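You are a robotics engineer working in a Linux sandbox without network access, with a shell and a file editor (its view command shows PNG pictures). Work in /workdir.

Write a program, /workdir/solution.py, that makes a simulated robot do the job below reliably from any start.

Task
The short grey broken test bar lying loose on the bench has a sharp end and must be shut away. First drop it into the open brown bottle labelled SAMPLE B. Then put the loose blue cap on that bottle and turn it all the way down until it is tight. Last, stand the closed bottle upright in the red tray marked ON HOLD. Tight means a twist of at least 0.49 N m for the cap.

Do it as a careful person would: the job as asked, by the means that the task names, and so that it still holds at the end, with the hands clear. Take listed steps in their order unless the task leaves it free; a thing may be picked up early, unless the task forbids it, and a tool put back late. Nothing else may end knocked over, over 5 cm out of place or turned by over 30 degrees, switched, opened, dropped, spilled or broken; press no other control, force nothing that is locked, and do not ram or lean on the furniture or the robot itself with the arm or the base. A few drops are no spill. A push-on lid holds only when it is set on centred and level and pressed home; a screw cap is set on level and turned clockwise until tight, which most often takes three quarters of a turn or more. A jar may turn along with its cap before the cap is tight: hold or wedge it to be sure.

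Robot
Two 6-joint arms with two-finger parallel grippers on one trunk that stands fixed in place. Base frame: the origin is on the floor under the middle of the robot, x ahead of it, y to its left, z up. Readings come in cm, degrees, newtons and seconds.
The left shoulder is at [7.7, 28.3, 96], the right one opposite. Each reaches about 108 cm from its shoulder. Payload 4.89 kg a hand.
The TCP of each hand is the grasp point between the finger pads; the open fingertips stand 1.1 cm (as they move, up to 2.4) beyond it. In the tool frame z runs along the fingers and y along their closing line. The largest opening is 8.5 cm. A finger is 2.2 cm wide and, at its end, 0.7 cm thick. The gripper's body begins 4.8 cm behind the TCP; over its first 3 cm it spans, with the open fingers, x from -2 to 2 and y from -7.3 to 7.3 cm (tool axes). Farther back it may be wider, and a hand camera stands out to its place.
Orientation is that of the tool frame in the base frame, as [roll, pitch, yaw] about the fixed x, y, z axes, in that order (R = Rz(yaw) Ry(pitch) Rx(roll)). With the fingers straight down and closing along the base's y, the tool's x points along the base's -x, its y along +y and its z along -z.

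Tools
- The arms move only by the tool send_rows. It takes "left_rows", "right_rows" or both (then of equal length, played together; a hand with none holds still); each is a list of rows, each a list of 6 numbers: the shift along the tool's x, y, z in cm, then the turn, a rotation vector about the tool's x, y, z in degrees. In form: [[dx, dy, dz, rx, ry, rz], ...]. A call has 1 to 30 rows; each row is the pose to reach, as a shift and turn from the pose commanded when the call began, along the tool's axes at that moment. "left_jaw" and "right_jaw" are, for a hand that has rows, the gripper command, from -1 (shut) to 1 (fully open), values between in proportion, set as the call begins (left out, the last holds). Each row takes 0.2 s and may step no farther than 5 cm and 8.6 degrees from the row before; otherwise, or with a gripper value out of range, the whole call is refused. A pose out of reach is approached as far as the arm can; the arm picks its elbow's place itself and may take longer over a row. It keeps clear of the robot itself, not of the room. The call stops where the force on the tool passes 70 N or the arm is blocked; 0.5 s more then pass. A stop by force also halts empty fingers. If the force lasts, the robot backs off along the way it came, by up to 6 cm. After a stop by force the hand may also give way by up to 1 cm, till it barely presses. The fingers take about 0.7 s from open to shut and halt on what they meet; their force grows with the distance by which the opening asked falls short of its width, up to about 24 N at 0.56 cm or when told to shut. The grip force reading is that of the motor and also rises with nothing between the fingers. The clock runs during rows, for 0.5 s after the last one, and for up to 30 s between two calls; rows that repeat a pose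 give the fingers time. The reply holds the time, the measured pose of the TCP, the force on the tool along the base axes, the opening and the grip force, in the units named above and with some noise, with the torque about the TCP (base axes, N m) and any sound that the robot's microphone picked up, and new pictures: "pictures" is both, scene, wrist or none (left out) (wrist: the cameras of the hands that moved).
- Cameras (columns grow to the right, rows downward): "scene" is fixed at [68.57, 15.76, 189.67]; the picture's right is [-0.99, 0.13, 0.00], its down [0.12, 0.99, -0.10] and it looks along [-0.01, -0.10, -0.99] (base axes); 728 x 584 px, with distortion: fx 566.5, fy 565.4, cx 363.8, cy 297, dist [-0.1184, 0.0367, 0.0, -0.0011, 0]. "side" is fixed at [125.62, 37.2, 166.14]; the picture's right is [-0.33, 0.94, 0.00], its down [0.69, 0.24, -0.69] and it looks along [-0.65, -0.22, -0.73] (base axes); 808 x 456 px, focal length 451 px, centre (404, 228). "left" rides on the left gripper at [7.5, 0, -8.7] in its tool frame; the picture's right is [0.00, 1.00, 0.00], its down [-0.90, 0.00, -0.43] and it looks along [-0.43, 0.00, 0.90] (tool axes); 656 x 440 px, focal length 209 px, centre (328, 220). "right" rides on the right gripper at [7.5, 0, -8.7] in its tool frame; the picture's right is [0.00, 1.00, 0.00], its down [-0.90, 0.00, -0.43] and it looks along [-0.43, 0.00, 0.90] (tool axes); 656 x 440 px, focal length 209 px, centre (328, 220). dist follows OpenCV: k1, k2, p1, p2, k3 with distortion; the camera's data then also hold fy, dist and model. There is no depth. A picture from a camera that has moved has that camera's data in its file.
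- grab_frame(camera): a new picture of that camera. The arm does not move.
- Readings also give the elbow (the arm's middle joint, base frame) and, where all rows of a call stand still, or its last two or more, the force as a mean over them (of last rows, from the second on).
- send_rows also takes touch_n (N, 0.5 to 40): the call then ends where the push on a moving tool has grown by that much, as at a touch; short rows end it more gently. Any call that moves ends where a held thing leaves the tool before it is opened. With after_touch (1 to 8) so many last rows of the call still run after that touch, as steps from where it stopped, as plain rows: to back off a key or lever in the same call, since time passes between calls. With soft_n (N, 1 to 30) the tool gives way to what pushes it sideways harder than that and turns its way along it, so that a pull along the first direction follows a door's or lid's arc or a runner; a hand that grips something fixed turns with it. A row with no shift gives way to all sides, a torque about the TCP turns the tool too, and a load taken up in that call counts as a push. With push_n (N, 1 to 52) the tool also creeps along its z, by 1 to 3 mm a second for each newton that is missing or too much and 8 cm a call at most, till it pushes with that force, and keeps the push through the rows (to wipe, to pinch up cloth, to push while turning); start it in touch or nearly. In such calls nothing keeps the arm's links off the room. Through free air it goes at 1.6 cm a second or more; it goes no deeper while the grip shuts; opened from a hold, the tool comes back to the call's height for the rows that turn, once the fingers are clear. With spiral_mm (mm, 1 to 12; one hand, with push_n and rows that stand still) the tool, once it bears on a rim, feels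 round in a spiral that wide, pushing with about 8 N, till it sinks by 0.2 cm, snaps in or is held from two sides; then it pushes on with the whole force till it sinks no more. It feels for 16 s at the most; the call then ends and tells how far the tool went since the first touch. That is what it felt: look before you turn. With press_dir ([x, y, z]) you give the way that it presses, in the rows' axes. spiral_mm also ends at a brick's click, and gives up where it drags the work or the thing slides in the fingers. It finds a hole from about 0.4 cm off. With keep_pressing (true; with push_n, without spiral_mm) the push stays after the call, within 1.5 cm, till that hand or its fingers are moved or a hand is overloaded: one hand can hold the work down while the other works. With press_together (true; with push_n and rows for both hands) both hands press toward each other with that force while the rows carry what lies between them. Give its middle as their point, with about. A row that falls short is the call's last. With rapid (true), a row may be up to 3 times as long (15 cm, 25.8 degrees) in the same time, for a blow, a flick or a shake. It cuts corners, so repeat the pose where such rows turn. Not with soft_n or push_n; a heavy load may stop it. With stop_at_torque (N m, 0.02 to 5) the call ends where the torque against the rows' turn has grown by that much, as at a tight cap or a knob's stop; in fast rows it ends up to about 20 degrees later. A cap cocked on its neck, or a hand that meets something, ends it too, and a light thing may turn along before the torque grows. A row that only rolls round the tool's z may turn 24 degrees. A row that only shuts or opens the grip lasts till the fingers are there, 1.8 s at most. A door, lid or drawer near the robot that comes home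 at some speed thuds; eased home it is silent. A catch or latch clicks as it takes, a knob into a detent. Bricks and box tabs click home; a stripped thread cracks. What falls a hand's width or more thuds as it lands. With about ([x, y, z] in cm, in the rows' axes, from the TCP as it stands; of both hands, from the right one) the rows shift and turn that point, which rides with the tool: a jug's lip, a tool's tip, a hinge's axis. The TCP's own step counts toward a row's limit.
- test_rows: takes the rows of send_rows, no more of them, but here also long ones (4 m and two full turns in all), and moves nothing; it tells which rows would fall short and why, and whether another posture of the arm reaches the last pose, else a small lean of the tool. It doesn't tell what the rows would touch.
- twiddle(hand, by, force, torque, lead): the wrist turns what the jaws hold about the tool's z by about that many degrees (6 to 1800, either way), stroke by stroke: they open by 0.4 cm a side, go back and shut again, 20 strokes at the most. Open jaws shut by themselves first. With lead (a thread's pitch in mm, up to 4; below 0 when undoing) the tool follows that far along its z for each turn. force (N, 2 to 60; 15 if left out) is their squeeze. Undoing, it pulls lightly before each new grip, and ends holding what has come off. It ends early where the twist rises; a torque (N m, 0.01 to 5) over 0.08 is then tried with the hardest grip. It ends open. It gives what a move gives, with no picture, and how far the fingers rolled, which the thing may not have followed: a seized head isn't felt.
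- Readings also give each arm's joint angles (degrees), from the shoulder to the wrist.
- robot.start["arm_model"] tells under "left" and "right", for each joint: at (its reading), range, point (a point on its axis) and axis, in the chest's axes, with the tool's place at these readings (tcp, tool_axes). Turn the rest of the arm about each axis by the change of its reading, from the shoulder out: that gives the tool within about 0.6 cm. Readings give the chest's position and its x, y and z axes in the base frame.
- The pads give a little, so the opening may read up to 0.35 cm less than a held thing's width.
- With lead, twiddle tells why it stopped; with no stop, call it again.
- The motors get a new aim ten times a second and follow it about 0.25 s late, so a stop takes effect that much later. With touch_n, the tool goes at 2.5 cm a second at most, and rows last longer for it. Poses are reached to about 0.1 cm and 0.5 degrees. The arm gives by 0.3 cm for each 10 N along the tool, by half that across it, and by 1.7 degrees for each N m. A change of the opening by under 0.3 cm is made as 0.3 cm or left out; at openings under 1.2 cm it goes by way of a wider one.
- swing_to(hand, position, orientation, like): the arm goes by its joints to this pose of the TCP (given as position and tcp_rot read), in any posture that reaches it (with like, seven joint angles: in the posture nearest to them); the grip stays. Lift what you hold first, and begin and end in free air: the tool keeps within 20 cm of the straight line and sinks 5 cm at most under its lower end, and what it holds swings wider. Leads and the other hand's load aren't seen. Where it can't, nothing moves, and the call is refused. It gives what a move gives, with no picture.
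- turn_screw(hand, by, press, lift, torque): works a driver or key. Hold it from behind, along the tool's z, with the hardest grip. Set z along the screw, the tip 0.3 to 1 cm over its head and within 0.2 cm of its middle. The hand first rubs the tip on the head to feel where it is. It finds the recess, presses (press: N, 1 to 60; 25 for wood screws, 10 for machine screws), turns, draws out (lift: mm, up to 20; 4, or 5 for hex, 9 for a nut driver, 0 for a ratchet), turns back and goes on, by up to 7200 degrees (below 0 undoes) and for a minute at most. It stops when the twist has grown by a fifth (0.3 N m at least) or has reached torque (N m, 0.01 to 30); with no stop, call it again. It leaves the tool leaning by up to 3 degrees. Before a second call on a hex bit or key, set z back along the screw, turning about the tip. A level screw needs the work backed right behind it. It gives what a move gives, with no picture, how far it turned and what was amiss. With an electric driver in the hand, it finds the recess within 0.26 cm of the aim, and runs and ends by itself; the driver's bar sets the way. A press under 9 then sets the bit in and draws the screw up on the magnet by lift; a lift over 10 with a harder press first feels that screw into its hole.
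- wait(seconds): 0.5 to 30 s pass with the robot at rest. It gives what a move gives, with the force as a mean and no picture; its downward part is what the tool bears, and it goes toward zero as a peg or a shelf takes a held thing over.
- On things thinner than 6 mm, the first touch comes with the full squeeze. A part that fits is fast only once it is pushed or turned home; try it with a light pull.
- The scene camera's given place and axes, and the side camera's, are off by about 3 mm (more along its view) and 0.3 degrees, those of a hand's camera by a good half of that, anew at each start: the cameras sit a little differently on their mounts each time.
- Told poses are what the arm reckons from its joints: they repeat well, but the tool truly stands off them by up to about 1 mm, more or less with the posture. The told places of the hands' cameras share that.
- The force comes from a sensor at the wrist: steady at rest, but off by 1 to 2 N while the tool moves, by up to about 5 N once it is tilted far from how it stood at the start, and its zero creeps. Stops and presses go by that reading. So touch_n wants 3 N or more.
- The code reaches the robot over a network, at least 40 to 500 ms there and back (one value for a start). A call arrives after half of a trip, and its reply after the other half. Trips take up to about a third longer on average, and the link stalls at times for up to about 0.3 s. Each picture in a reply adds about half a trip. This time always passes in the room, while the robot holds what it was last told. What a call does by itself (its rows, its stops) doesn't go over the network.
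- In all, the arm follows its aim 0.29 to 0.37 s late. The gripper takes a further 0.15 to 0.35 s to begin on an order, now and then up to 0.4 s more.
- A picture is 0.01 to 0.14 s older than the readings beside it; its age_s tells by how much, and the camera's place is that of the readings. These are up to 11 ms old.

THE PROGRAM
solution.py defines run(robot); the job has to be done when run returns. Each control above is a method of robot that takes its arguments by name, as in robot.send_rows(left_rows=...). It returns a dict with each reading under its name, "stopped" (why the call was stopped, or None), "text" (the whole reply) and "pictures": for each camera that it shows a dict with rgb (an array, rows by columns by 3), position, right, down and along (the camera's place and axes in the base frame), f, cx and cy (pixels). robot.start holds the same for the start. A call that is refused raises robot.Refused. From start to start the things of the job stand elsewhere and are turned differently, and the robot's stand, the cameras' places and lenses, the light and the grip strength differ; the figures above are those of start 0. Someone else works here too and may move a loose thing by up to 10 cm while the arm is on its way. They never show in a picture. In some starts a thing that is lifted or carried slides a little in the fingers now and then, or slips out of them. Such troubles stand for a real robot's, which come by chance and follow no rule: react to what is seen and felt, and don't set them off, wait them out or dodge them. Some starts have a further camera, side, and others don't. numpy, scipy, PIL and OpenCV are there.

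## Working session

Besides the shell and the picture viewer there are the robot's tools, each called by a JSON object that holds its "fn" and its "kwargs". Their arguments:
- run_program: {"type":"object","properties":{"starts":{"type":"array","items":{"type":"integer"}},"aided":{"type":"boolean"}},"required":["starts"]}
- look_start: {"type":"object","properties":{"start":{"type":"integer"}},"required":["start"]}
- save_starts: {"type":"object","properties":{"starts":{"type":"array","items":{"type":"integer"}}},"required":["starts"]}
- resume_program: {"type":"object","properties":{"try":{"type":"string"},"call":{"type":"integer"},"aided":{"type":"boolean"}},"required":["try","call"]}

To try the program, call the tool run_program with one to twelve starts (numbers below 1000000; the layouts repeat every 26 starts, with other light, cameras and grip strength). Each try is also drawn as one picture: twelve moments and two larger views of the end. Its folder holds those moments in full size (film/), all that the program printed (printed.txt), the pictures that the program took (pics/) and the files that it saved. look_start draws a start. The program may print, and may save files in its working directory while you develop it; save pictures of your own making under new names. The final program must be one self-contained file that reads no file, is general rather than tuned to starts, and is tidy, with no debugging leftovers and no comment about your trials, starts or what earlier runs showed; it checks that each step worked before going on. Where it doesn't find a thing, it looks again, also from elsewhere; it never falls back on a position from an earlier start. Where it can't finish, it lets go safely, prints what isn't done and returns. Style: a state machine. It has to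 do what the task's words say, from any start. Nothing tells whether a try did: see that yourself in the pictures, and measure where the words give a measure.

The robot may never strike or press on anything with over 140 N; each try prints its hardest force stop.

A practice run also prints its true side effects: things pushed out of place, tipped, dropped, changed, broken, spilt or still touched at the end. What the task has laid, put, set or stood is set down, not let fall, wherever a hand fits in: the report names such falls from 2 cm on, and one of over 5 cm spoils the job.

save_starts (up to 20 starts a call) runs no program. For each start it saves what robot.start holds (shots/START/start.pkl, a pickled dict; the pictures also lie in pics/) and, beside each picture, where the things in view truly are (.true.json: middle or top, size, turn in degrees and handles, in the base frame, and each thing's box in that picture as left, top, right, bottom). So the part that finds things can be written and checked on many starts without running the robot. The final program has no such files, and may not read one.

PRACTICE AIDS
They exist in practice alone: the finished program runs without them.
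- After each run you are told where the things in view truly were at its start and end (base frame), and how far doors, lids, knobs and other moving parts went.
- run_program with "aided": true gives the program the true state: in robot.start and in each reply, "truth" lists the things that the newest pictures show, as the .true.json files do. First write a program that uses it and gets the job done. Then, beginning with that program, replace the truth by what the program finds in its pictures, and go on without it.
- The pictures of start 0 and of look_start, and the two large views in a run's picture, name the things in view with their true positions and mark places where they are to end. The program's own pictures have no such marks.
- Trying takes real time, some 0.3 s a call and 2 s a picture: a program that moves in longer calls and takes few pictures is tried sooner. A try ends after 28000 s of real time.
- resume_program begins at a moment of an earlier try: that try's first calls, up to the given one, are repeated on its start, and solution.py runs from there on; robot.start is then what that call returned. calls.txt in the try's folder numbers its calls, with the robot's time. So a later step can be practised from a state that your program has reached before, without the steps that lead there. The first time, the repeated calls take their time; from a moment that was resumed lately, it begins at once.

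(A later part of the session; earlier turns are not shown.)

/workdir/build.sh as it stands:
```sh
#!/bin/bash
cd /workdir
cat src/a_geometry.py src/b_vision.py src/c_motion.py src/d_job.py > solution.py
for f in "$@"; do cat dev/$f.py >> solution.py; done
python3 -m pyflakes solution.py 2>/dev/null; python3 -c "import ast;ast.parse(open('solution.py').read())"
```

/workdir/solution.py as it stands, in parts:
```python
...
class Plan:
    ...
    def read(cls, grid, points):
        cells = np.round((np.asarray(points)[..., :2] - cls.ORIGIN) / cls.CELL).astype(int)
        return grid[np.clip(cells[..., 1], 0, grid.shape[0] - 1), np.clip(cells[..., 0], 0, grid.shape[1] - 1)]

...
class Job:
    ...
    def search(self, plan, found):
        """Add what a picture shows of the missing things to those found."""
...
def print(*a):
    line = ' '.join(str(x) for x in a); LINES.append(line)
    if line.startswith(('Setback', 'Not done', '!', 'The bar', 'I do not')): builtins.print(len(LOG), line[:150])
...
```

```bash
cd /workdir; cat show.sh; for d in runs/028_*; do echo "== $d"; cat $d/printed.txt | cut -c1-200; done; ls runs/028_start125188; cat dev/tail.py | head -80
```

```text
#!/bin/bash
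# show.sh run pattern
cd /workdir; for d in runs/$1_start*; do echo "== $d"; grep -E "$2" $d/dev.txt | cut -c1-${3:-170} | uniq | head -${4:-40}; done
== runs/028_start125188
== runs/028_start158627
== runs/028_start219468
== runs/028_start302771
== runs/028_start448115
== runs/028_start490536
== runs/028_start584293
== runs/028_start643819
== runs/028_start731902
== runs/028_start775281
== runs/028_start876054
== runs/028_start967340
calls.txt
dev.txt
film
film.png
log.pkl
pics
printed.txt
solution.py


# ================= development logging (never in the final program)
import pickle, sys, traceback, builtins
np.set_printoptions(precision=2, suppress=True, linewidth=200)
NAMES = {'pulled bar half': 'bar', 'lab bottle': 'bottle', 'cap': 'cap', 'red hold tray': 'tray'}
LOG = []
LINES = []
TRUE = {}
def print(*a):
    line = ' '.join(str(x) for x in a); LINES.append(line)
    if line.startswith(('Setback', 'Not done', '!', 'The bar', 'I do not')): builtins.print(len(LOG), line[:150])
def err(kind, thing):
    t = TRUE.get(kind)
    return None if t is None or thing is None else thing.middle - np.array(t['centre'])
_fhb = find_held_bar
def find_held_bar(before, after, shift, bar, station, axes):
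    f = _fhb(before, after, shift, bar, station, axes); t = TRUE.get('bar')
    print('   held', len(LOG), 'belief err', err('bar', bar), 'true tilt', t and t['tilt'], 'fit err', err('bar', f), 'fit pitch', f and round(float(np.degrees(np.cross(bar.axis, f.axis) @ axes[:, 1])), 1))
    return f
_rt = refit_tray
def refit_tray(view, tray):
    f = _rt(view, tray)
    j = sys._getframe(2).f_locals.get('self') or sys._getframe(1).f_locals.get('self')
    if j: print('   slid', err('bottle', j.rig.carrier.carried))
    print('   tray', len(LOG), f and f.middle - tray.middle, np.round(view.support(f or tray, 'red'), 2))
    return f
_refit = refit
def refit(view, thing, reach=1.8):
    f = _refit(view, thing, reach); views = [view]
    print('   refit', len(LOG), sys._getframe(1).f_code.co_name, thing.kind, 'err', err(thing.kind, f) if f else 'FAILED', 'was', err(thing.kind, thing), [np.round(v.support(f or thing, cue_for(thing)), 2) for v in views])
    return f
_rwr = right_way_round
def right_way_round(view, cap):
    f = _rwr(view, cap); t = TRUE.get('cap')
    if not f.upright or t and t['tilt']: print('   hollow', len(LOG), 'axis', f.axis, 'true tilt', t and t.get('tilt'))
    return f
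class Dev(Job):
    def __init__(self, robot):
        super().__init__(robot)
        call = self.rig.call
        def logged(control, **a):
            rep = call(control, **a)
            fr = sys._getframe(1); names = []
            while fr and len(names) < 10:
                names.append(fr.f_code.co_name); fr = fr.f_back
            for t in rep.get('truth') or []:
                if t['name'] in NAMES: TRUE[NAMES[t['name']]] = t
            LOG.append(dict(n=len(LOG), control=control, who=names, args={k: v for k, v in a.items() if 'rows' not in k}, readings={k: v for k, v in self.rig.readings.items() if k not in ('pictures', 'truth')},
                            pictures={k: {**v, 'rgb': cv2.imencode('.png', v['rgb'])[1]} for k, v in (rep.get('pictures') or {}).items()}, truth=rep.get('truth'),
                            things={k: (t.profile, t.base, t.axis) for k, t in self.things.items()}, loads={h.name: (h.load.profile, h.load.base, h.load.axis) for h in self.rig.hands if h.load},
                            tray=self.room.tray and (*self.room.tray.middle[:2], self.room.tray.azimuth)))
            extra = [l for l in rep['text'].split('\n') if l and not l.startswith(('left_', 'right_', 'chest', 'clock')) and 'joints allow' not in l] if control != 'grab_frame' else []
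            extra = [l for l in extra if 'changed by as much' not in l]
            if extra: print('   @', len(LOG), self.rig.readings['clock'], [l[:110] for l in extra])
            if 'turn_cap' in names and control == 'send_rows' and 'roll' in names:
                h = self.plan[1].hand
                if h.reading('moment')[2] > 0.14: print('   turn', self.turned, h.pose[0], h.reading('moment'), h.other.reading('moment'), h.reading('gripper_force'))
            return rep
        self.rig.call = logged
    def attempt(self, step):
        print(step.__name__.upper())
        def wrapped():
            try: return step()
            except Setback: raise
            except Exception:
                print('! ' + traceback.format_exc()); raise
        wrapped.__name__ = step.__name__
        return super().attempt(wrapped)
    def survey(self):
        state = super().survey()
        print('   t', self.rig.readings['clock'], 'n', len(LOG), {k: (t.middle.round(1).tolist(), t.axis.round(1).tolist()) for k, t in self.things.items()}, 'tray', self.room.tray and self.room.tray.middle[:2], 'cap_on', self.cap_on)
        return state
    def choose(self):
        state = super().choose()
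        def d(p):
            if isinstance(p, Taking): return (p.hand.name, p.grip.slant, p.grip.station, p.azimuth and round(p.azimuth))
            if isinstance(p, Round): return p.middle.round(1).tolist(), p.axis.round(1).tolist()
            return [d(x) for x in p] if p else None
        print('   plan', d(self.plan))
```

View /workdir/runs/028_start125188/film.png

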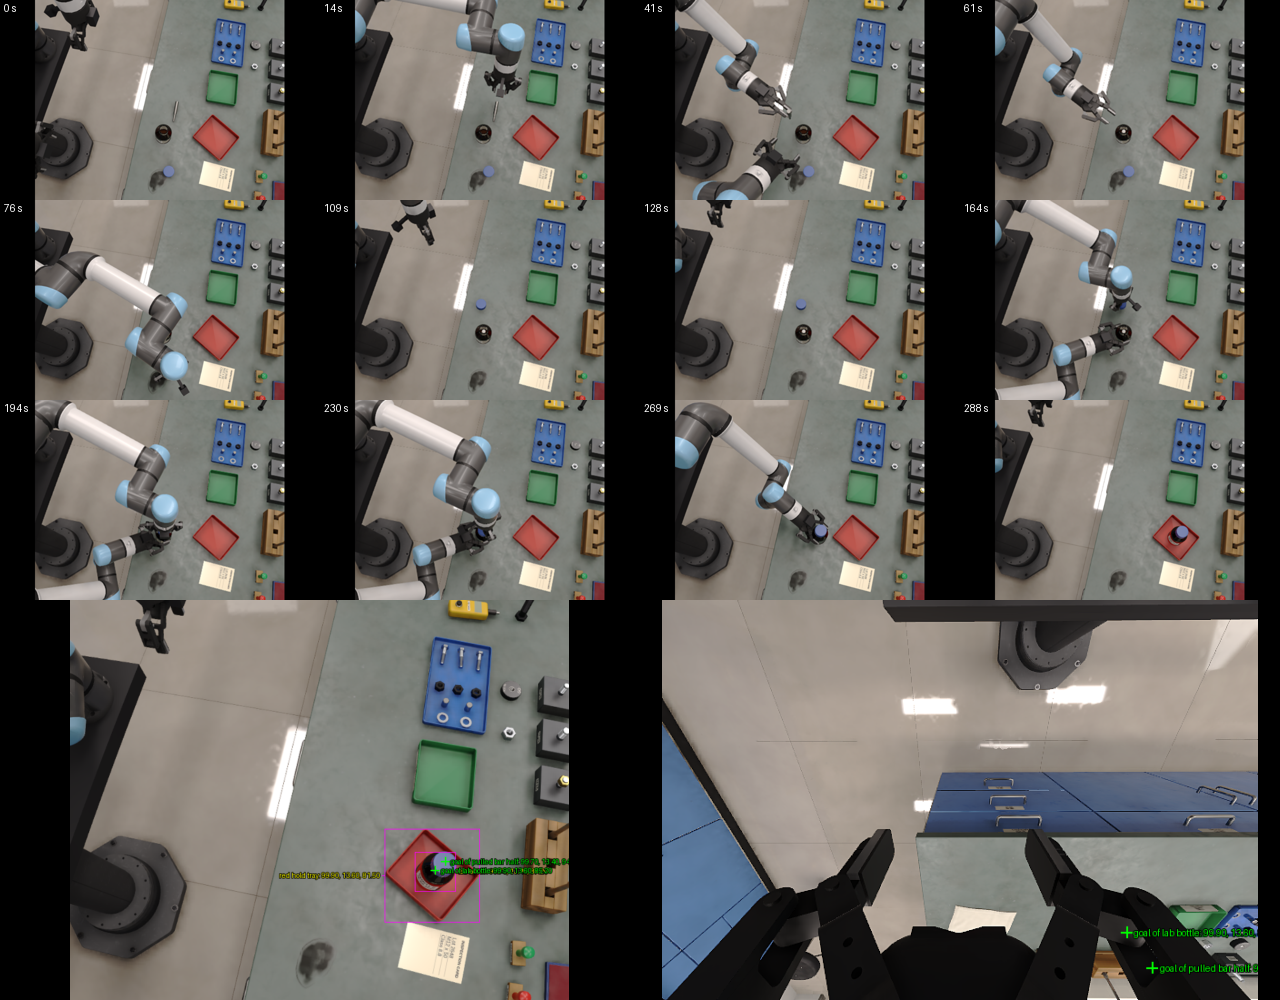

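```bash
cd /workdir && for d in runs/028_*; do echo "== $d: $(grep -c '^Done' $d/dev.txt) done, setbacks $(grep -c '^Setback' $d/dev.txt), states $(grep -cE '^[A-Z_]+$' $d/dev.txt)"; grep '   turn' $d/dev.txt | tail -1 | cut -c1-150; grep '   @' $d/dev.txt | grep -iE 'thud|crack|left the tool|slip' | cut -c1-170; done
```

```text
== runs/028_start125188: 3 done, setbacks 0, states 24
   turn 420.0 [76.74  9.75 94.2 ] [0.07 0.19 0.84] [ 0.02  0.09 -0.76] 39.9
== runs/028_start158627: 3 done, setbacks 0, states 24
   turn 420.0 [84.48  9.36 94.18] [ 0.19 -0.22  0.84] [ 0.19  0.43 -0.92] 38.1
   @ 37 86.1 ['heard: thud']
== runs/028_start219468: 3 done, setbacks 0, states 21
   turn 426.0 [68.29 13.3  94.21] [-0.07 -0.23  0.73] [-0.23 -0.44 -0.48] 28.7
   @ 23 50.5 ['heard: thud']
== runs/028_start302771: 3 done, setbacks 0, states 24
   turn 420.0 [84.39  9.31 94.18] [0.16 0.   0.76] [-0.18  0.27 -0.79] 27.3
== runs/028_start448115: 3 done, setbacks 0, states 24
   turn 426.0 [72.58  8.63 94.24] [-0.34  0.06  0.86] [-0.21 -0.18 -0.96] 29.5
   @ 25 52.9 ['heard: thud']
== runs/028_start490536: 3 done, setbacks 0, states 24
   turn 432.0 [73.12  2.89 94.21] [0.05 0.   0.78] [ 0.09  0.09 -0.5 ] 26.8
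   @ 24 55.5 ['heard: thud']
== runs/028_start584293: 3 done, setbacks 0, states 21
   turn 420.0 [72.61  9.75 94.17] [0.14 0.15 0.78] [-0.14 -0.02 -0.85] 44.1
   @ 23 57.6 ['heard: thud']
== runs/028_start643819: 3 done, setbacks 0, states 21
   turn 426.0 [72.49  1.12 94.15] [-0.08  0.15  0.82] [-0.16  0.21 -1.5 ] 33.3
== runs/028_start731902: 3 done, setbacks 0, states 21
   turn 426.0 [68.32 13.61 94.15] [0.   0.06 0.72] [ 0.    0.1  -0.75] 44.6
   @ 23 49.2 ['heard: thud']
== runs/028_start775281: 3 done, setbacks 0, states 21
   turn 432.0 [ 65.87 -10.08  94.11] [0.05 0.09 0.79] [ 0.09  0.18 -0.77] 29.8
== runs/028_start876054: 3 done, setbacks 0, states 21
   turn 420.0 [66.68  0.85 94.14] [-0.07  0.21  0.76] [-0.15 -0.07 -1.14] 35.3
   @ 24 57.9 ['heard: thud']
== runs/028_start967340: 3 done, setbacks 0, states 21
   turn 420.0 [66.79  0.74 94.18] [0.17 0.24 0.69] [-0.03  0.   -0.77] 37.4
```

```bash
cd /workdir && python3 - <<'EOF'
import re
s=open('src/a_geometry.py').read().rstrip('\n')+'\n'
open('src/a_geometry.py','w').write(s)
for f in ('b_vision','c_motion','d_job'):
    s=open(f'src/{f}.py').read().strip('\n')
    open(f'src/{f}.py','w').write('\n\n'+s+'\n')
EOF
./build.sh; python3 -m pycodestyle --max-line-length=120 solution.py 2>&1 | head; python3 -m pyflakes solution.py 2>&1 | head -3
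awk 'length>120 {print FNR": too long"}' solution.py; python3 - <<'EOF'
import re,ast
s=open('/workdir/solution.py').read()
print('triple blank', [s[:m.start()].count('\n')+1 for m in re.finditer(r'\n\n\n\n',s)], 'trailing ws', bool(re.search(r'[ \t]+\n',s)))
print('lines',s.count('\n'))
for w in ('open(','pickle','truth','np.load','imread','imwrite','sleep','start ','trial','earlier','TODO','debug'):
    print(w,[ (i+1) for i,l in enumerate(s.split('\n')) if w in l][:12])
t=ast.parse(s)
names=[n.name for n in ast.walk(t) if isinstance(n,(ast.FunctionDef,ast.ClassDef))]+[x.id for n in t.body if isinstance(n,ast.Assign) for tt in n.targets for x in ast.walk(tt) if isinstance(x,ast.Name)]
print('used once:',[n for n in names if len(re.findall(r'\b'+n+r'\b',s))<2])
EOF
grep -n '#' solution.py | grep -v '# ------' | cut -c1-150
```

```text
python3.13: No module named pycodestyle
python3.13: No module named pyflakes
triple blank [] trailing ws False
lines 1752
open( []
pickle []
truth []
np.load []
imread []
imwrite []
sleep []
start  [894, 1072]
trial [595, 596, 597, 607]
earlier []
TODO []
debug []
used once: ['survey', 'choose', 'rearrange', 'take_bar', 'aim_bar', 'drop_bar', 'inspect_bottle', 'hold_bottle', 'take_cap', 'set_cap', 'grip_cap', 'turn_cap', 'take_bottle', 'store_bottle', 'give_up', 'report']
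17:BENCH = 80.0                         # height of the bench top
18:FARTHEST = 112.0                     # no hand gets to anything farther ahead
19:OPEN = 8.5                           # the widest opening of the fingers
22:# Round things: (distance along the axis from the broad or open end, radius).
27:TRAY = (16.0, 14.0, 3.0)             # length, width, height
32:CAP_SEAT = 12.0                      # height of the cap's rim over the bottle's foot before it is turned
218:        self.side = -np.sign(axis[0][2])                  # +1 for the left arm
799:WOUND = 325          # clockwise turn that is left in a wrist that is wound back
839:        self.grip = None                     # how the fingers are closed on something
840:        self.load = None                     # what they have lifted, in the tool frame
841:        self.camera_error = np.zeros(3)      # in the tool frame
1032:        self.least = self.SAFE       # the narrowest gap that a hand is sent through
1033:        self.failed = []             # poses in which taking a thing did not work
1124:BAR_DEPTH = 4.6                      # how far the bar is put into the bottle before it is let go
1125:TRAY_HOVER = 4.7                     # how high the bottle is carried over the tray's floor
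1126:WORK_PLACE = np.array([74.0, 0.0])   # where both hands have the easiest reach
1129:# To bring a thing, standing or lying, to a place where suits() holds.
1259:TIGHT = 0.49                         # the twist that the task asks for
1260:TWIST_AIM = 0.68                     # leaves a margin for friction and the sensor's error
1288:    MOST_VISITS = 18                 # of any one state
1289:    MOST_SEARCHES = 4                # in vain, one after another
1296:        self.bar_in = False          # believed to be in the bottle
1297:        self.bar_dropped = False     # let go inside the mouth
1298:        self.bar_sought = False      # looked for all over the bench in vain
1299:        self.bar_seen = False        # seen in the bottle
1301:        self.turned = 0.0            # how far the cap has been turned on
1302:        self.refuted = []            # things as they seemed from afar, but not from near by
1303:        self.load_setbacks = 0       # since the load was lifted
1321:    # -- looking
1391:        if cap and known and apart(cap.middle, known.middle) < 2.0:      # its posture shows better from near by
1394:        if missing == ["bar"] and not self.refuted:                      # it may be in the bottle
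1433:    # -- deciding
1482:    # -- handling
1487:        self.room.failed.append(grip.pose(self.things[kind], azimuth))           # till it has worked
1553:    # -- the bar
1598:    # -- the cap
1697:    # -- the tray
1725:    # -- the end, and what went wrong
```

```bash
cd /workdir && sed -i 's/\btrials\b/guesses/g' src/b_vision.py && ./build.sh && awk 'length>120' solution.py; md5sum solution.py; cp solution.py /tmp/final_a.py; python3 - <<'EOF'
import numpy as np,glob,re
used={int(re.search(r'start(\d+)',d).group(1)) for d in glob.glob('/workdir/runs/*_start*')}
rng=np.random.default_rng(20261230)
res=list(rng.permutation(26))+list(rng.permutation(26))[:10]
out=[int(26*rng.integers(4000,38000)+r) for r in res]
assert not used&set(out)
print(out[:12]);print(out[12:24]);print(out[24:])
EOF
```

```text
1a48025c7ae6217fec61f6a4cc001c41  solution.py
[335077, 514974, 441386, 228868, 511712, 319058, 377461, 344735, 662341, 492954, 577442, 350097]
[582559, 714735, 542696, 543059, 876365, 944862, 297324, 357424, 448811, 771996, 549807, 646079]
[237172, 606541, 456317, 253507, 737750, 909127, 636280, 521494, 139246, 805937, 259241, 968338]
```

{"fn": "run_program", "kwargs": {"starts": [335077,514974,441386,228868,511712,319058,377461,344735,662341,492954,577442,350097]}}

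```text
start 335077: the program ran to its end; ended at 230 s after 106 calls; force stops 0; side effects: none; picture: runs/029_start335077/film.png
truly, at the start (base frame, cm): pulled bar half middle [75.0, 17.0, 80.8], turned 90.0 degrees; lab bottle middle [67.6, -17.2, 86.8], turned 97.0 degrees; red hold tray middle [100.1, 6.1, 81.5], turned 86.0 degrees
truly, at the end (base frame, cm): lab bottle middle [100.0, 5.9, 87.2], turned 102.0 degrees; red hold tray middle [100.1, 6.1, 81.5], turned 86.0 degrees
truly, parts that move: third gauging bench drawer slides from 0 (shut) to 380 (open) mm: 0 at the start, 0 to 0 on the way, 0 at the end; fourth gauging bench top drawer slides from 0 (shut) to 380 (open) mm: 0 at the start, 0 to 0 on the way, 0 at the end; fourth gauging bench middle drawer slides from 0 (shut) to 380 (open) mm: 0 at the start, 0 to 0 on the way, 0 at the end
Done: put the bar into the bottle.
Done: turn the cap tight.
Done: stand the bottle in the red tray.

start 514974: the program ran to its end; ended at 232 s after 109 calls; force stops 0; side effects: none; picture: runs/029_start514974/film.png
truly, at the start (base frame, cm): pulled bar half middle [75.0, 17.0, 80.8], turned 90.0 degrees; lab bottle middle [64.3, -6.8, 86.8], turned 109.0 degrees; red hold tray middle [91.9, 12.3, 81.5], turned -80.0 degrees
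truly, at the end (base frame, cm): lab bottle middle [91.5, 12.5, 87.2], turned 107.0 degrees; red hold tray middle [91.9, 12.3, 81.5], turned -80.0 degrees
truly, parts that move: third gauging bench drawer slides from 0 (shut) to 380 (open) mm: 0 at the start, 0 to 0 on the way, 0 at the end; fourth gauging bench top drawer slides from 0 (shut) to 380 (open) mm: 0 at the start, 0 to 0 on the way, 0 at the end; fourth gauging bench middle drawer slides from 0 (shut) to 380 (open) mm: 0 at the start, 0 to 0 on the way, 0 at the end
Done: put the bar into the bottle.
Done: turn the cap tight.
Done: stand the bottle in the red tray.

start 441386: the program ran to its end; ended at 251 s after 108 calls; force stops 0; side effects: none; picture: runs/029_start441386/film.png
truly, at the start (base frame, cm): pulled bar half middle [75.0, 22.0, 80.8], turned 90.0 degrees; lab bottle middle [66.6, 0.7, 86.8], turned 55.0 degrees; red hold tray middle [90.9, 11.8, 81.5], turned -79.0 degrees
truly, at the end (base frame, cm): lab bottle middle [90.5, 12.1, 87.2], turned 69.0 degrees; red hold tray middle [90.9, 11.8, 81.5], turned -79.0 degrees
truly, parts that move: third gauging bench drawer slides from 0 (shut) to 380 (open) mm: 0 at the start, 0 to 0 on the way, 0 at the end; fourth gauging bench top drawer slides from 0 (shut) to 380 (open) mm: 0 at the start, 0 to 0 on the way, 0 at the end; fourth gauging bench middle drawer slides from 0 (shut) to 380 (open) mm: 0 at the start, 0 to 0 on the way, 0 at the end
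Done: put the bar into the bottle.
Done: turn the cap tight.
Done: stand the bottle in the red tray.

start 228868: the program ran to its end; ended at 267 s after 121 calls; force stops 0; side effects: none; picture: runs/029_start228868/film.png
truly, at the start (base frame, cm): pulled bar half middle [80.0, 17.0, 80.8], turned 90.0 degrees; lab bottle middle [84.7, -18.0, 86.8], turned -176.0 degrees; red hold tray middle [97.0, 11.0, 81.5], turned 166.0 degrees
truly, at the end (base frame, cm): lab bottle middle [96.4, 10.9, 87.2], turned -154.0 degrees; red hold tray middle [97.0, 11.0, 81.5], turned 166.0 degrees
truly, parts that move: third gauging bench drawer slides from 0 (shut) to 380 (open) mm: 0 at the start, 0 to 0 on the way, 0 at the end; fourth gauging bench top drawer slides from 0 (shut) to 380 (open) mm: 0 at the start, 0 to 0 on the way, 0 at the end; fourth gauging bench middle drawer slides from 0 (shut) to 380 (open) mm: 0 at the start, 0 to 0 on the way, 0 at the end
Done: put the bar into the bottle.
Done: turn the cap tight.
Done: stand the bottle in the red tray.

start 511712: the program ran to its end; ended at 236 s after 105 calls; force stops 0; side effects: none; picture: runs/029_start511712/film.png
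truly, at the start (base frame, cm): pulled bar half middle [75.0, 22.0, 80.8], turned 90.0 degrees; lab bottle middle [74.4, 3.4, 86.8], turned 8.0 degrees; red hold tray middle [102.4, 17.7, 81.5], turned 163.0 degrees; cap middle [77.0, -5.0, 81.3], turned 90.0 degrees
truly, at the end (base frame, cm): lab bottle middle [102.7, 17.8, 87.2], turned 24.0 degrees; red hold tray middle [102.4, 17.7, 81.5], turned 163.0 degrees
truly, parts that move: third gauging bench drawer slides from 0 (shut) to 380 (open) mm: 0 at the start, 0 to 0 on the way, 0 at the end; fourth gauging bench top drawer slides from 0 (shut) to 380 (open) mm: 0 at the start, 0 to 0 on the way, 0 at the end; fourth gauging bench middle drawer slides from 0 (shut) to 380 (open) mm: 0 at the start, 0 to 0 on the way, 0 at the end
Done: put the bar into the bottle.
Done: turn the cap tight.
Done: stand the bottle in the red tray.

start 319058: the program ran to its end; ended at 274 s after 120 calls; force stops 0; side effects: none; picture: runs/029_start319058/film.png
truly, at the start (base frame, cm): pulled bar half middle [75.0, 22.0, 80.8], turned 90.0 degrees; lab bottle middle [84.9, -1.5, 86.8], turned 99.0 degrees; red hold tray middle [90.5, 17.9, 81.5], turned -16.0 degrees
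truly, at the end (base frame, cm): lab bottle middle [89.4, 17.1, 87.2], turned 107.0 degrees; red hold tray middle [90.5, 17.9, 81.5], turned -16.0 degrees
truly, parts that move: third gauging bench drawer slides from 0 (shut) to 380 (open) mm: 0 at the start, 0 to 0 on the way, 0 at the end; fourth gauging bench top drawer slides from 0 (shut) to 380 (open) mm: 0 at the start, 0 to 0 on the way, 0 at the end; fourth gauging bench middle drawer slides from 0 (shut) to 380 (open) mm: 0 at the start, 0 to 0 on the way, 0 at the end
Done: put the bar into the bottle.
Done: turn the cap tight.
Done: stand the bottle in the red tray.

start 377461: the program ran to its end; ended at 268 s after 121 calls; force stops 0; side effects: none; picture: runs/029_start377461/film.png
truly, at the start (base frame, cm): pulled bar half middle [75.0, 12.1, 80.8], turned 90.0 degrees; lab bottle middle [86.1, -20.7, 86.8], turned -93.0 degrees; red hold tray middle [103.5, 6.0, 81.5], turned 24.0 degrees
truly, at the end (base frame, cm): lab bottle middle [103.8, 5.9, 87.2], turned -79.0 degrees; red hold tray middle [103.5, 6.0, 81.5], turned 24.0 degrees
truly, parts that move: third gauging bench drawer slides from 0 (shut) to 380 (open) mm: 0 at the start, 0 to 0 on the way, 0 at the end; fourth gauging bench top drawer slides from 0 (shut) to 380 (open) mm: 0 at the start, 0 to 0 on the way, 0 at the end; fourth gauging bench middle drawer slides from 0 (shut) to 380 (open) mm: 0 at the start, 0 to 0 on the way, 0 at the end
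Done: put the bar into the bottle.
Done: turn the cap tight.
Done: stand the bottle in the red tray.

start 344735: the program ran to its end; ended at 271 s after 117 calls; force stops 0; side effects: none; picture: runs/029_start344735/film.png
truly, at the start (base frame, cm): pulled bar half middle [75.0, 22.0, 80.8], turned 90.0 degrees; lab bottle middle [66.7, 25.9, 86.8], turned 53.0 degrees; red hold tray middle [104.1, 14.1, 81.5], turned 105.0 degrees
truly, at the end (base frame, cm): lab bottle middle [103.3, 14.1, 87.2], turned 53.0 degrees; red hold tray middle [104.1, 14.1, 81.5], turned 105.0 degrees
truly, parts that move: third gauging bench drawer slides from 0 (shut) to 380 (open) mm: 0 at the start, 0 to 0 on the way, 0 at the end; fourth gauging bench top drawer slides from 0 (shut) to 380 (open) mm: 0 at the start, 0 to 0 on the way, 0 at the end
Done: put the bar into the bottle.
Done: turn the cap tight.
Done: stand the bottle in the red tray.

start 662341: the program ran to its end; ended at 237 s after 107 calls; force stops 0; side effects: none; picture: runs/029_start662341/film.png
truly, at the start (base frame, cm): pulled bar half middle [75.0, 22.0, 80.8], turned 90.0 degrees; lab bottle middle [68.5, -1.8, 86.8], turned 14.0 degrees; red hold tray middle [105.1, 14.2, 81.5], turned 15.0 degrees
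truly, at the end (base frame, cm): lab bottle middle [105.1, 14.2, 87.2], turned 21.0 degrees; red hold tray middle [105.1, 14.2, 81.5], turned 15.0 degrees
truly, parts that move: third gauging bench drawer slides from 0 (shut) to 380 (open) mm: 0 at the start, 0 to 0 on the way, 0 at the end; fourth gauging bench top drawer slides from 0 (shut) to 380 (open) mm: 0 at the start, 0 to 0 on the way, 0 at the end
Done: put the bar into the bottle.
Done: turn the cap tight.
Done: stand the bottle in the red tray.

start 492954: the program ran to its end; ended at 248 s after 120 calls; force stops 0; side effects: none; picture: runs/029_start492954/film.png
truly, at the start (base frame, cm): pulled bar half middle [75.0, 17.0, 80.8], turned 90.0 degrees; lab bottle middle [77.6, -17.6, 86.8], turned 10.0 degrees; red hold tray middle [100.1, 10.9, 81.5], turned 138.0 degrees
truly, at the end (base frame, cm): lab bottle middle [100.3, 11.0, 87.2], turned 35.0 degrees; red hold tray middle [100.1, 10.9, 81.5], turned 138.0 degrees
truly, parts that move: third gauging bench drawer slides from 0 (shut) to 380 (open) mm: 0 at the start, 0 to 0 on the way, 0 at the end; fourth gauging bench top drawer slides from 0 (shut) to 380 (open) mm: 0 at the start, 0 to 0 on the way, 0 at the end; fourth gauging bench middle drawer slides from 0 (shut) to 380 (open) mm: 0 at the start, 0 to 0 on the way, 0 at the end
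Done: put the bar into the bottle.
Done: turn the cap tight.
Done: stand the bottle in the red tray.

start 577442: the program ran to its end; ended at 236 s after 107 calls; force stops 0; side effects: none; picture: runs/029_start577442/film.png
truly, at the start (base frame, cm): pulled bar half middle [75.0, 17.0, 80.8], turned 90.0 degrees; lab bottle middle [64.2, -6.5, 86.8], turned -132.0 degrees; red hold tray middle [91.8, 6.0, 81.5], turned -75.0 degrees
truly, at the end (base frame, cm): lab bottle middle [91.6, 5.4, 87.2], turned -134.0 degrees; red hold tray middle [91.8, 6.0, 81.5], turned -75.0 degrees
truly, parts that move: third gauging bench drawer slides from 0 (shut) to 380 (open) mm: 0 at the start, 0 to 0 on the way, 0 at the end; fourth gauging bench top drawer slides from 0 (shut) to 380 (open) mm: 0 at the start, 0 to 0 on the way, 0 at the end; fourth gauging bench middle drawer slides from 0 (shut) to 380 (open) mm: 0 at the start, 0 to 0 on the way, 0 at the end
Done: put the bar into the bottle.
Done: turn the cap tight.
Done: stand the bottle in the red tray.

start 350097: the program ran to its end; ended at 222 s after 105 calls; force stops 0; side effects: none; picture: runs/029_start350097/film.png
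truly, at the start (base frame, cm): pulled bar half middle [75.0, 12.0, 80.8], turned 90.0 degrees; lab bottle middle [72.5, 1.2, 86.8], turned 170.0 degrees; red hold tray middle [102.5, 4.5, 81.5], turned 152.0 degrees; cap middle [77.0, -15.0, 81.3], turned 90.0 degrees
truly, at the end (base frame, cm): lab bottle middle [103.0, 5.1, 87.2], turned 174.0 degrees; red hold tray middle [102.5, 4.5, 81.5], turned 152.0 degrees
truly, parts that move: third gauging bench drawer slides from 0 (shut) to 380 (open) mm: 0 at the start, 0 to 0 on the way, 0 at the end; fourth gauging bench top drawer slides from 0 (shut) to 380 (open) mm: 0 at the start, 0 to 0 on the way, 0 at the end; fourth gauging bench middle drawer slides from 0 (shut) to 380 (open) mm: 0 at the start, 0 to 0 on the way, 0 at the end
Done: put the bar into the bottle.
Done: turn the cap tight.
Done: stand the bottle in the red tray.
```

```bash
cd /workdir && ls runs/029_start335077 runs/029_start335077/film runs/029_start335077/pics | head -70; sed -n '60,95p' runs/029_start335077/calls.txt | cut -c1-220
```

```text
runs/029_start335077:
calls.txt
film
film.png
pics
printed.txt
solution.py

runs/029_start335077/film:
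00_0s.png
01_13s.png
02_30s.png
03_52s.png
04_70s.png
05_91s.png
06_102s.png
07_135s.png
08_161s.png
09_191s.png
10_212s.png
11_230s.png

runs/029_start335077/pics:
000_left.json
000_left.png
000_right.json
000_right.png
000_scene.json
000_scene.png
000_side.json
000_side.png
004_scene.json
004_scene.png
007_left.json
007_left.png
008_scene.json
008_scene.png
010_left.json
010_left.png
021_right.json
021_right.png
022_left.json
022_left.png
024_right.json
024_right.png
029_right.json
029_right.png
035_scene.json
035_scene.png
037_right.json
037_right.png
040_right.json
040_right.png
046_left.json
046_left.png
048_left.json
048_left.png
058_right.json
058_right.png
111_scene.json
111_scene.png
113_right.json
113_right.png
115_right.json
115_right.png
123_scene.json
123_scene.png
124_side.json
124_side.png
131_scene.json
60 138.3 s send_rows
61 139.7 s send_rows
62 141.2 s send_rows
63 142.7 s send_rows
64 144.3 s send_rows
65 145.8 s send_rows
66 147.2 s send_rows
67 148.8 s send_rows
68 150.3 s send_rows
69 151.8 s send_rows
70 153.3 s send_rows
71 156.4 s send_rows
72 160.7 s send_rows
73 161.8 s send_rows
74 164.1 s send_rows
75 165.2 s wait
76 166.6 s send_rows
77 168.1 s send_rows
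78 169.6 s send_rows
79 171.1 s send_rows
80 172.6 s send_rows
81 173.6 s send_rows
82 176.1 s send_rows
83 177.8 s send_rows
84 180.0 s send_rows
85 182.1 s send_rows
86 186.0 s send_rows
87 191.3 s send_rows
88 191.4 s grab_frame
89 195.1 s send_rows
90 195.1 s grab_frame
91 197.1 s send_rows
92 197.1 s grab_frame
93 198.3 s send_rows
94 203.0 s send_rows
95 205.3 s send_rows
```

```bash
cd /workdir && cat > dev/ends.py <<'EOF'
# per try: the look into the bottle after the drop, and the program's last scene picture round the tray
import sys,glob,json,os,cv2,numpy as np
run=sys.argv[1]; tiles=[]
for d in sorted(glob.glob(f'/workdir/runs/{run}_start*')):
    f=sorted(glob.glob(d+'/pics/*_scene.png'))[-1]; im=cv2.imread(f)
    x=im.astype(float); red=((x[...,2]>1.5*x[...,1])&(x[...,2]>90)&(x[...,1]<1.25*x[...,0]+8)).astype(np.uint8)
    n,l,s,c=cv2.connectedComponentsWithStats(cv2.morphologyEx(red,cv2.MORPH_CLOSE,np.ones((9,9))))
    k=1+np.argmax(s[1:,4]); u,v=c[k]
    t=cv2.resize(cv2.getRectSubPix(im,(150,150),(float(u),float(v))),(300,300),interpolation=cv2.INTER_CUBIC)
    cv2.putText(t,d.split('start')[-1],(4,18),0,0.6,(255,255,255),2); tiles.append(t)
while len(tiles)%4: tiles.append(np.zeros_like(tiles[0]))
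cv2.imwrite('/workdir/v/a.png',np.vstack([np.hstack(tiles[i:i+4]) for i in range(0,len(tiles),4)]))
EOF
python3 dev/ends.py 029
```

```text
(no output)
```

View /workdir/v/a.png

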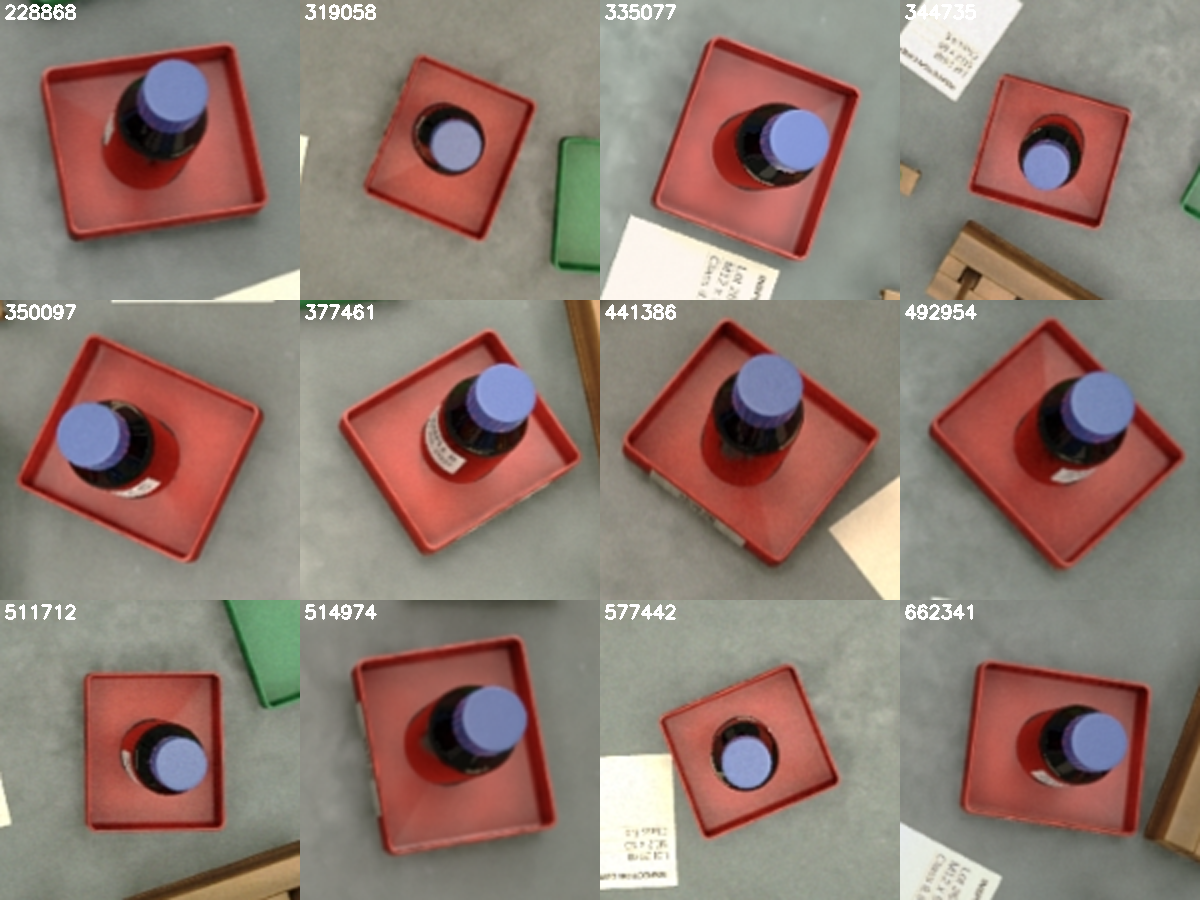

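{"fn": "run_program", "kwargs": {"starts": [582559,714735,542696,543059,876365,944862,297324,357424,448811,771996,549807,646079]}}

```text
start 582559: the program ran to its end; ended at 205 s after 103 calls; force stops 0; side effects: none; picture: runs/030_start582559/film.png
truly, at the start (base frame, cm): pulled bar half middle [75.0, 22.0, 80.8], turned 90.0 degrees; lab bottle middle [79.0, 7.6, 86.8], turned 7.0 degrees; red hold tray middle [99.2, 12.4, 81.5], turned -26.0 degrees
truly, at the end (base frame, cm): lab bottle middle [99.0, 12.5, 87.2], turned 16.0 degrees; red hold tray middle [99.2, 12.4, 81.5], turned -26.0 degrees
truly, parts that move: third gauging bench drawer slides from 0 (shut) to 380 (open) mm: 0 at the start, 0 to 0 on the way, 0 at the end; fourth gauging bench top drawer slides from 0 (shut) to 380 (open) mm: 0 at the start, 0 to 0 on the way, 0 at the end; fourth gauging bench middle drawer slides from 0 (shut) to 380 (open) mm: 0 at the start, 0 to 0 on the way, 0 at the end
Done: put the bar into the bottle.
Done: turn the cap tight.
Done: stand the bottle in the red tray.

start 714735: the program ran to its end; ended at 246 s after 105 calls; force stops 0; side effects: none; picture: runs/030_start714735/film.png
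truly, at the start (base frame, cm): pulled bar half middle [80.0, 22.0, 80.8], turned 90.0 degrees; lab bottle middle [72.6, 9.9, 86.8], turned 9.0 degrees; red hold tray middle [100.7, 12.5, 81.5], turned -47.0 degrees
truly, at the end (base frame, cm): lab bottle middle [101.0, 12.2, 87.2], turned 20.0 degrees; red hold tray middle [100.7, 12.5, 81.5], turned -47.0 degrees
truly, parts that move: third gauging bench drawer slides from 0 (shut) to 380 (open) mm: 0 at the start, 0 to 0 on the way, 0 at the end; fourth gauging bench top drawer slides from 0 (shut) to 380 (open) mm: 0 at the start, 0 to 0 on the way, 0 at the end; fourth gauging bench middle drawer slides from 0 (shut) to 380 (open) mm: 0 at the start, 0 to 0 on the way, 0 at the end
Done: put the bar into the bottle.
Done: turn the cap tight.
Done: stand the bottle in the red tray.

start 542696: the program ran to its end; ended at 239 s after 117 calls; force stops 0; side effects: none; picture: runs/030_start542696/film.png
truly, at the start (base frame, cm): pulled bar half middle [80.0, 22.1, 80.8], turned 90.0 degrees; lab bottle middle [76.7, 9.8, 86.8], turned -44.0 degrees; red hold tray middle [99.9, 13.6, 81.5], turned 148.0 degrees
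truly, at the end (base frame, cm): lab bottle middle [99.2, 13.8, 87.2], turned -32.0 degrees; red hold tray middle [99.9, 13.6, 81.5], turned 148.0 degrees
truly, parts that move: third gauging bench drawer slides from 0 (shut) to 380 (open) mm: 0 at the start, 0 to 0 on the way, 0 at the end; fourth gauging bench top drawer slides from 0 (shut) to 380 (open) mm: 0 at the start, 0 to 0 on the way, 0 at the end; fourth gauging bench middle drawer slides from 0 (shut) to 380 (open) mm: 0 at the start, 0 to 0 on the way, 0 at the end
Setback in rearrange: the left hand lost what it held.
Done: put the bar into the bottle.
Done: turn the cap tight.
Done: stand the bottle in the red tray.

start 543059: the program ran to its end; ended at 235 s after 103 calls; force stops 0; side effects: none; picture: runs/030_start543059/film.png
truly, at the start (base frame, cm): pulled bar half middle [75.0, 22.0, 80.8], turned 90.0 degrees; lab bottle middle [72.5, -12.8, 86.8], turned -13.0 degrees; red hold tray middle [93.1, 18.2, 81.5], turned -103.0 degrees
truly, at the end (base frame, cm): lab bottle middle [93.3, 17.7, 87.2], turned -12.0 degrees; red hold tray middle [93.1, 18.2, 81.5], turned -103.0 degrees
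truly, parts that move: third gauging bench drawer slides from 0 (shut) to 380 (open) mm: 0 at the start, 0 to 0 on the way, 0 at the end; fourth gauging bench top drawer slides from 0 (shut) to 380 (open) mm: 0 at the start, 0 to 0 on the way, 0 at the end
Done: put the bar into the bottle.
Done: turn the cap tight.
Done: stand the bottle in the red tray.

start 876365: the program ran to its end; ended at 219 s after 104 calls; force stops 0; side effects: none; picture: runs/030_start876365/film.png
truly, at the start (base frame, cm): pulled bar half middle [75.0, 22.1, 80.8], turned 90.0 degrees; lab bottle middle [71.0, 7.9, 86.8], turned 80.0 degrees; red hold tray middle [98.8, 12.2, 81.5], turned 164.0 degrees
truly, at the end (base frame, cm): lab bottle middle [98.2, 12.6, 87.2], turned 88.0 degrees; red hold tray middle [98.8, 12.2, 81.5], turned 164.0 degrees
truly, parts that move: third gauging bench drawer slides from 0 (shut) to 380 (open) mm: 0 at the start, 0 to 0 on the way, 0 at the end; fourth gauging bench top drawer slides from 0 (shut) to 380 (open) mm: 0 at the start, 0 to 0 on the way, 0 at the end; fourth gauging bench middle drawer slides from 0 (shut) to 380 (open) mm: 0 at the start, 0 to 0 on the way, 0 at the end
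Done: put the bar into the bottle.
Done: turn the cap tight.
Done: stand the bottle in the red tray.

start 944862: the program ran to its end; ended at 297 s after 120 calls; force stops 0; side effects: none; picture: runs/030_start944862/film.png
truly, at the start (base frame, cm): pulled bar half middle [80.0, 12.0, 80.8], turned 90.0 degrees; lab bottle middle [91.3, -16.7, 86.8], turned -80.0 degrees; red hold tray middle [95.0, -1.0, 81.5], turned -163.0 degrees; cap middle [82.0, -15.0, 81.3], turned 90.0 degrees
truly, at the end (base frame, cm): lab bottle middle [94.5, -1.2, 87.2], turned -75.0 degrees; red hold tray middle [95.0, -1.0, 81.5], turned -163.0 degrees
truly, parts that move: third gauging bench drawer slides from 0 (shut) to 380 (open) mm: 0 at the start, 0 to 0 on the way, 0 at the end; fourth gauging bench top drawer slides from 0 (shut) to 380 (open) mm: 0 at the start, 0 to 0 on the way, 0 at the end; fourth gauging bench middle drawer slides from 0 (shut) to 380 (open) mm: 0 at the start, 0 to 0 on the way, 0 at the end
Done: put the bar into the bottle.
Done: turn the cap tight.
Done: stand the bottle in the red tray.

start 297324: the program ran to its end; ended at 277 s after 121 calls; force stops 0; side effects: none; picture: runs/030_start297324/film.png
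truly, at the start (base frame, cm): pulled bar half middle [75.0, 12.0, 80.8], turned 90.0 degrees; lab bottle middle [85.6, -17.5, 86.8], turned 37.0 degrees; red hold tray middle [104.3, 2.1, 81.5], turned -100.0 degrees
truly, at the end (base frame, cm): lab bottle middle [104.1, 2.3, 87.2], turned 36.0 degrees; red hold tray middle [104.3, 2.1, 81.5], turned -100.0 degrees
truly, parts that move: third gauging bench drawer slides from 0 (shut) to 380 (open) mm: 0 at the start, 0 to 0 on the way, 0 at the end; fourth gauging bench top drawer slides from 0 (shut) to 380 (open) mm: 0 at the start, 0 to 0 on the way, 0 at the end; fourth gauging bench middle drawer slides from 0 (shut) to 380 (open) mm: 0 at the start, 0 to 0 on the way, 0 at the end
Done: put the bar into the bottle.
Done: turn the cap tight.
Done: stand the bottle in the red tray.

start 357424: the program ran to its end; ended at 264 s after 111 calls; force stops 0; side effects: none; picture: runs/030_start357424/film.png
truly, at the start (base frame, cm): pulled bar half middle [75.0, 17.0, 80.8], turned 90.0 degrees; lab bottle middle [68.2, 13.5, 86.8], turned 179.0 degrees; red hold tray middle [92.0, 7.5, 81.5], turned -116.0 degrees; cap middle [77.0, -10.0, 81.3], turned 90.0 degrees
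truly, at the end (base frame, cm): lab bottle middle [91.8, 8.1, 87.2], turned -177.0 degrees; red hold tray middle [92.0, 7.5, 81.5], turned -116.0 degrees
truly, parts that move: third gauging bench drawer slides from 0 (shut) to 380 (open) mm: 0 at the start, 0 to 0 on the way, 0 at the end; fourth gauging bench top drawer slides from 0 (shut) to 380 (open) mm: 0 at the start, 0 to 0 on the way, 0 at the end; fourth gauging bench middle drawer slides from 0 (shut) to 380 (open) mm: 0 at the start, 0 to 0 on the way, 0 at the end
Setback in aim_bar: the bottle is not where it was.
Done: put the bar into the bottle.
Done: turn the cap tight.
Done: stand the bottle in the red tray.

start 448811: the program ran to its end; ended at 269 s after 120 calls; force stops 0; side effects: none; picture: runs/030_start448811/film.png
truly, at the start (base frame, cm): pulled bar half middle [75.0, 12.0, 80.8], turned 90.0 degrees; lab bottle middle [68.9, 19.5, 86.8], turned -100.0 degrees; red hold tray middle [96.2, 6.1, 81.5], turned -17.0 degrees
truly, at the end (base frame, cm): lab bottle middle [95.4, 6.1, 87.2], turned -135.0 degrees; red hold tray middle [96.2, 6.1, 81.5], turned -17.0 degrees
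truly, parts that move: third gauging bench drawer slides from 0 (shut) to 380 (open) mm: 0 at the start, 0 to 0 on the way, 0 at the end; fourth gauging bench top drawer slides from 0 (shut) to 380 (open) mm: 0 at the start, 0 to 0 on the way, 0 at the end; fourth gauging bench middle drawer slides from 0 (shut) to 380 (open) mm: 0 at the start, 0 to 0 on the way, 0 at the end
Done: put the bar into the bottle.
Done: turn the cap tight.
Done: stand the bottle in the red tray.

start 771996: the program ran to its end; ended at 222 s after 105 calls; force stops 0; side effects: none; picture: runs/030_start771996/film.png
truly, at the start (base frame, cm): pulled bar half middle [75.0, 17.1, 80.8], turned 90.0 degrees; lab bottle middle [64.2, 5.8, 86.8], turned -40.0 degrees; red hold tray middle [95.3, 10.6, 81.5], turned 73.0 degrees
truly, at the end (base frame, cm): lab bottle middle [94.8, 10.6, 87.2], turned -32.0 degrees; red hold tray middle [95.3, 10.6, 81.5], turned 73.0 degrees
truly, parts that move: third gauging bench drawer slides from 0 (shut) to 380 (open) mm: 0 at the start, 0 to 0 on the way, 0 at the end; fourth gauging bench top drawer slides from 0 (shut) to 380 (open) mm: 0 at the start, 0 to 0 on the way, 0 at the end; fourth gauging bench middle drawer slides from 0 (shut) to 380 (open) mm: 0 at the start, 0 to 0 on the way, 0 at the end
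Done: put the bar into the bottle.
Done: turn the cap tight.
Done: stand the bottle in the red tray.

start 549807: the program ran to its end; ended at 216 s after 106 calls; force stops 0; side effects: none; picture: runs/030_start549807/film.png
truly, at the start (base frame, cm): pulled bar half middle [80.0, 17.0, 80.8], turned 90.0 degrees; lab bottle middle [71.6, -10.0, 86.8], turned 69.0 degrees; red hold tray middle [99.3, 9.4, 81.5], turned -78.0 degrees
truly, at the end (base frame, cm): lab bottle middle [98.4, 9.0, 87.2], turned 72.0 degrees; red hold tray middle [99.3, 9.4, 81.5], turned -78.0 degrees
truly, parts that move: third gauging bench drawer slides from 0 (shut) to 380 (open) mm: 0 at the start, 0 to 0 on the way, 0 at the end; fourth gauging bench top drawer slides from 0 (shut) to 380 (open) mm: 0 at the start, 0 to 0 on the way, 0 at the end; fourth gauging bench middle drawer slides from 0 (shut) to 380 (open) mm: 0 at the start, 0 to 0 on the way, 0 at the end
Done: put the bar into the bottle.
Done: turn the cap tight.
Done: stand the bottle in the red tray.

start 646079: the program ran to its end; ended at 267 s after 120 calls; force stops 0; side effects: none; picture: runs/030_start646079/film.png
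truly, at the start (base frame, cm): pulled bar half middle [75.0, 22.0, 80.8], turned 90.0 degrees; lab bottle middle [88.1, -3.9, 86.8], turned -1.0 degrees; red hold tray middle [101.3, 16.4, 81.5], turned 41.0 degrees
truly, at the end (base frame, cm): lab bottle middle [101.2, 16.4, 87.2], turned 1.0 degrees; red hold tray middle [101.3, 16.4, 81.5], turned 41.0 degrees
truly, parts that move: third gauging bench drawer slides from 0 (shut) to 380 (open) mm: 0 at the start, 0 to 0 on the way, 0 at the end; fourth gauging bench top drawer slides from 0 (shut) to 380 (open) mm: 0 at the start, 0 to 0 on the way, 0 at the end; fourth gauging bench middle drawer slides from 0 (shut) to 380 (open) mm: 0 at the start, 0 to 0 on the way, 0 at the end
Done: put the bar into the bottle.
Done: turn the cap tight.
Done: stand the bottle in the red tray.
```

```bash
cd /workdir && md5sum solution.py /tmp/final_a.py runs/030_start542696/solution.py && python3 dev/ends.py 030 && for s in 542696 357424; do echo == $s; cat runs/030_start$s/printed.txt; ls runs/030_start$s/pics | grep png | tr '\n' ' '; echo; done
```

```text
1a48025c7ae6217fec61f6a4cc001c41  solution.py
1a48025c7ae6217fec61f6a4cc001c41  /tmp/final_a.py
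1a48025c7ae6217fec61f6a4cc001c41  runs/030_start542696/solution.py
== 542696
Setback in rearrange: the left hand lost what it held.
Done: put the bar into the bottle.
Done: turn the cap tight.
Done: stand the bottle in the red tray.
000_left.png 000_right.png 000_scene.png 000_side.png 004_scene.png 007_left.png 009_left.png 020_right.png 021_left.png 023_right.png 028_right.png 034_scene.png 036_left.png 039_left.png 050_scene.png 054_right.png 056_right.png 062_left.png 064_left.png 073_right.png 123_scene.png 125_left.png 127_left.png 135_scene.png 136_side.png 143_scene.png 
== 357424
Setback in aim_bar: the bottle is not where it was.
Done: put the bar into the bottle.
Done: turn the cap tight.
Done: stand the bottle in the red tray.
000_left.png 000_right.png 000_scene.png 000_side.png 004_scene.png 007_left.png 009_left.png 021_right.png 022_left.png 025_scene.png 029_right.png 030_left.png 032_right.png 038_right.png 045_scene.png 049_right.png 052_right.png 058_left.png 060_left.png 069_right.png 121_scene.png 123_left.png 125_left.png 133_scene.png 134_side.png 141_scene.png 
```

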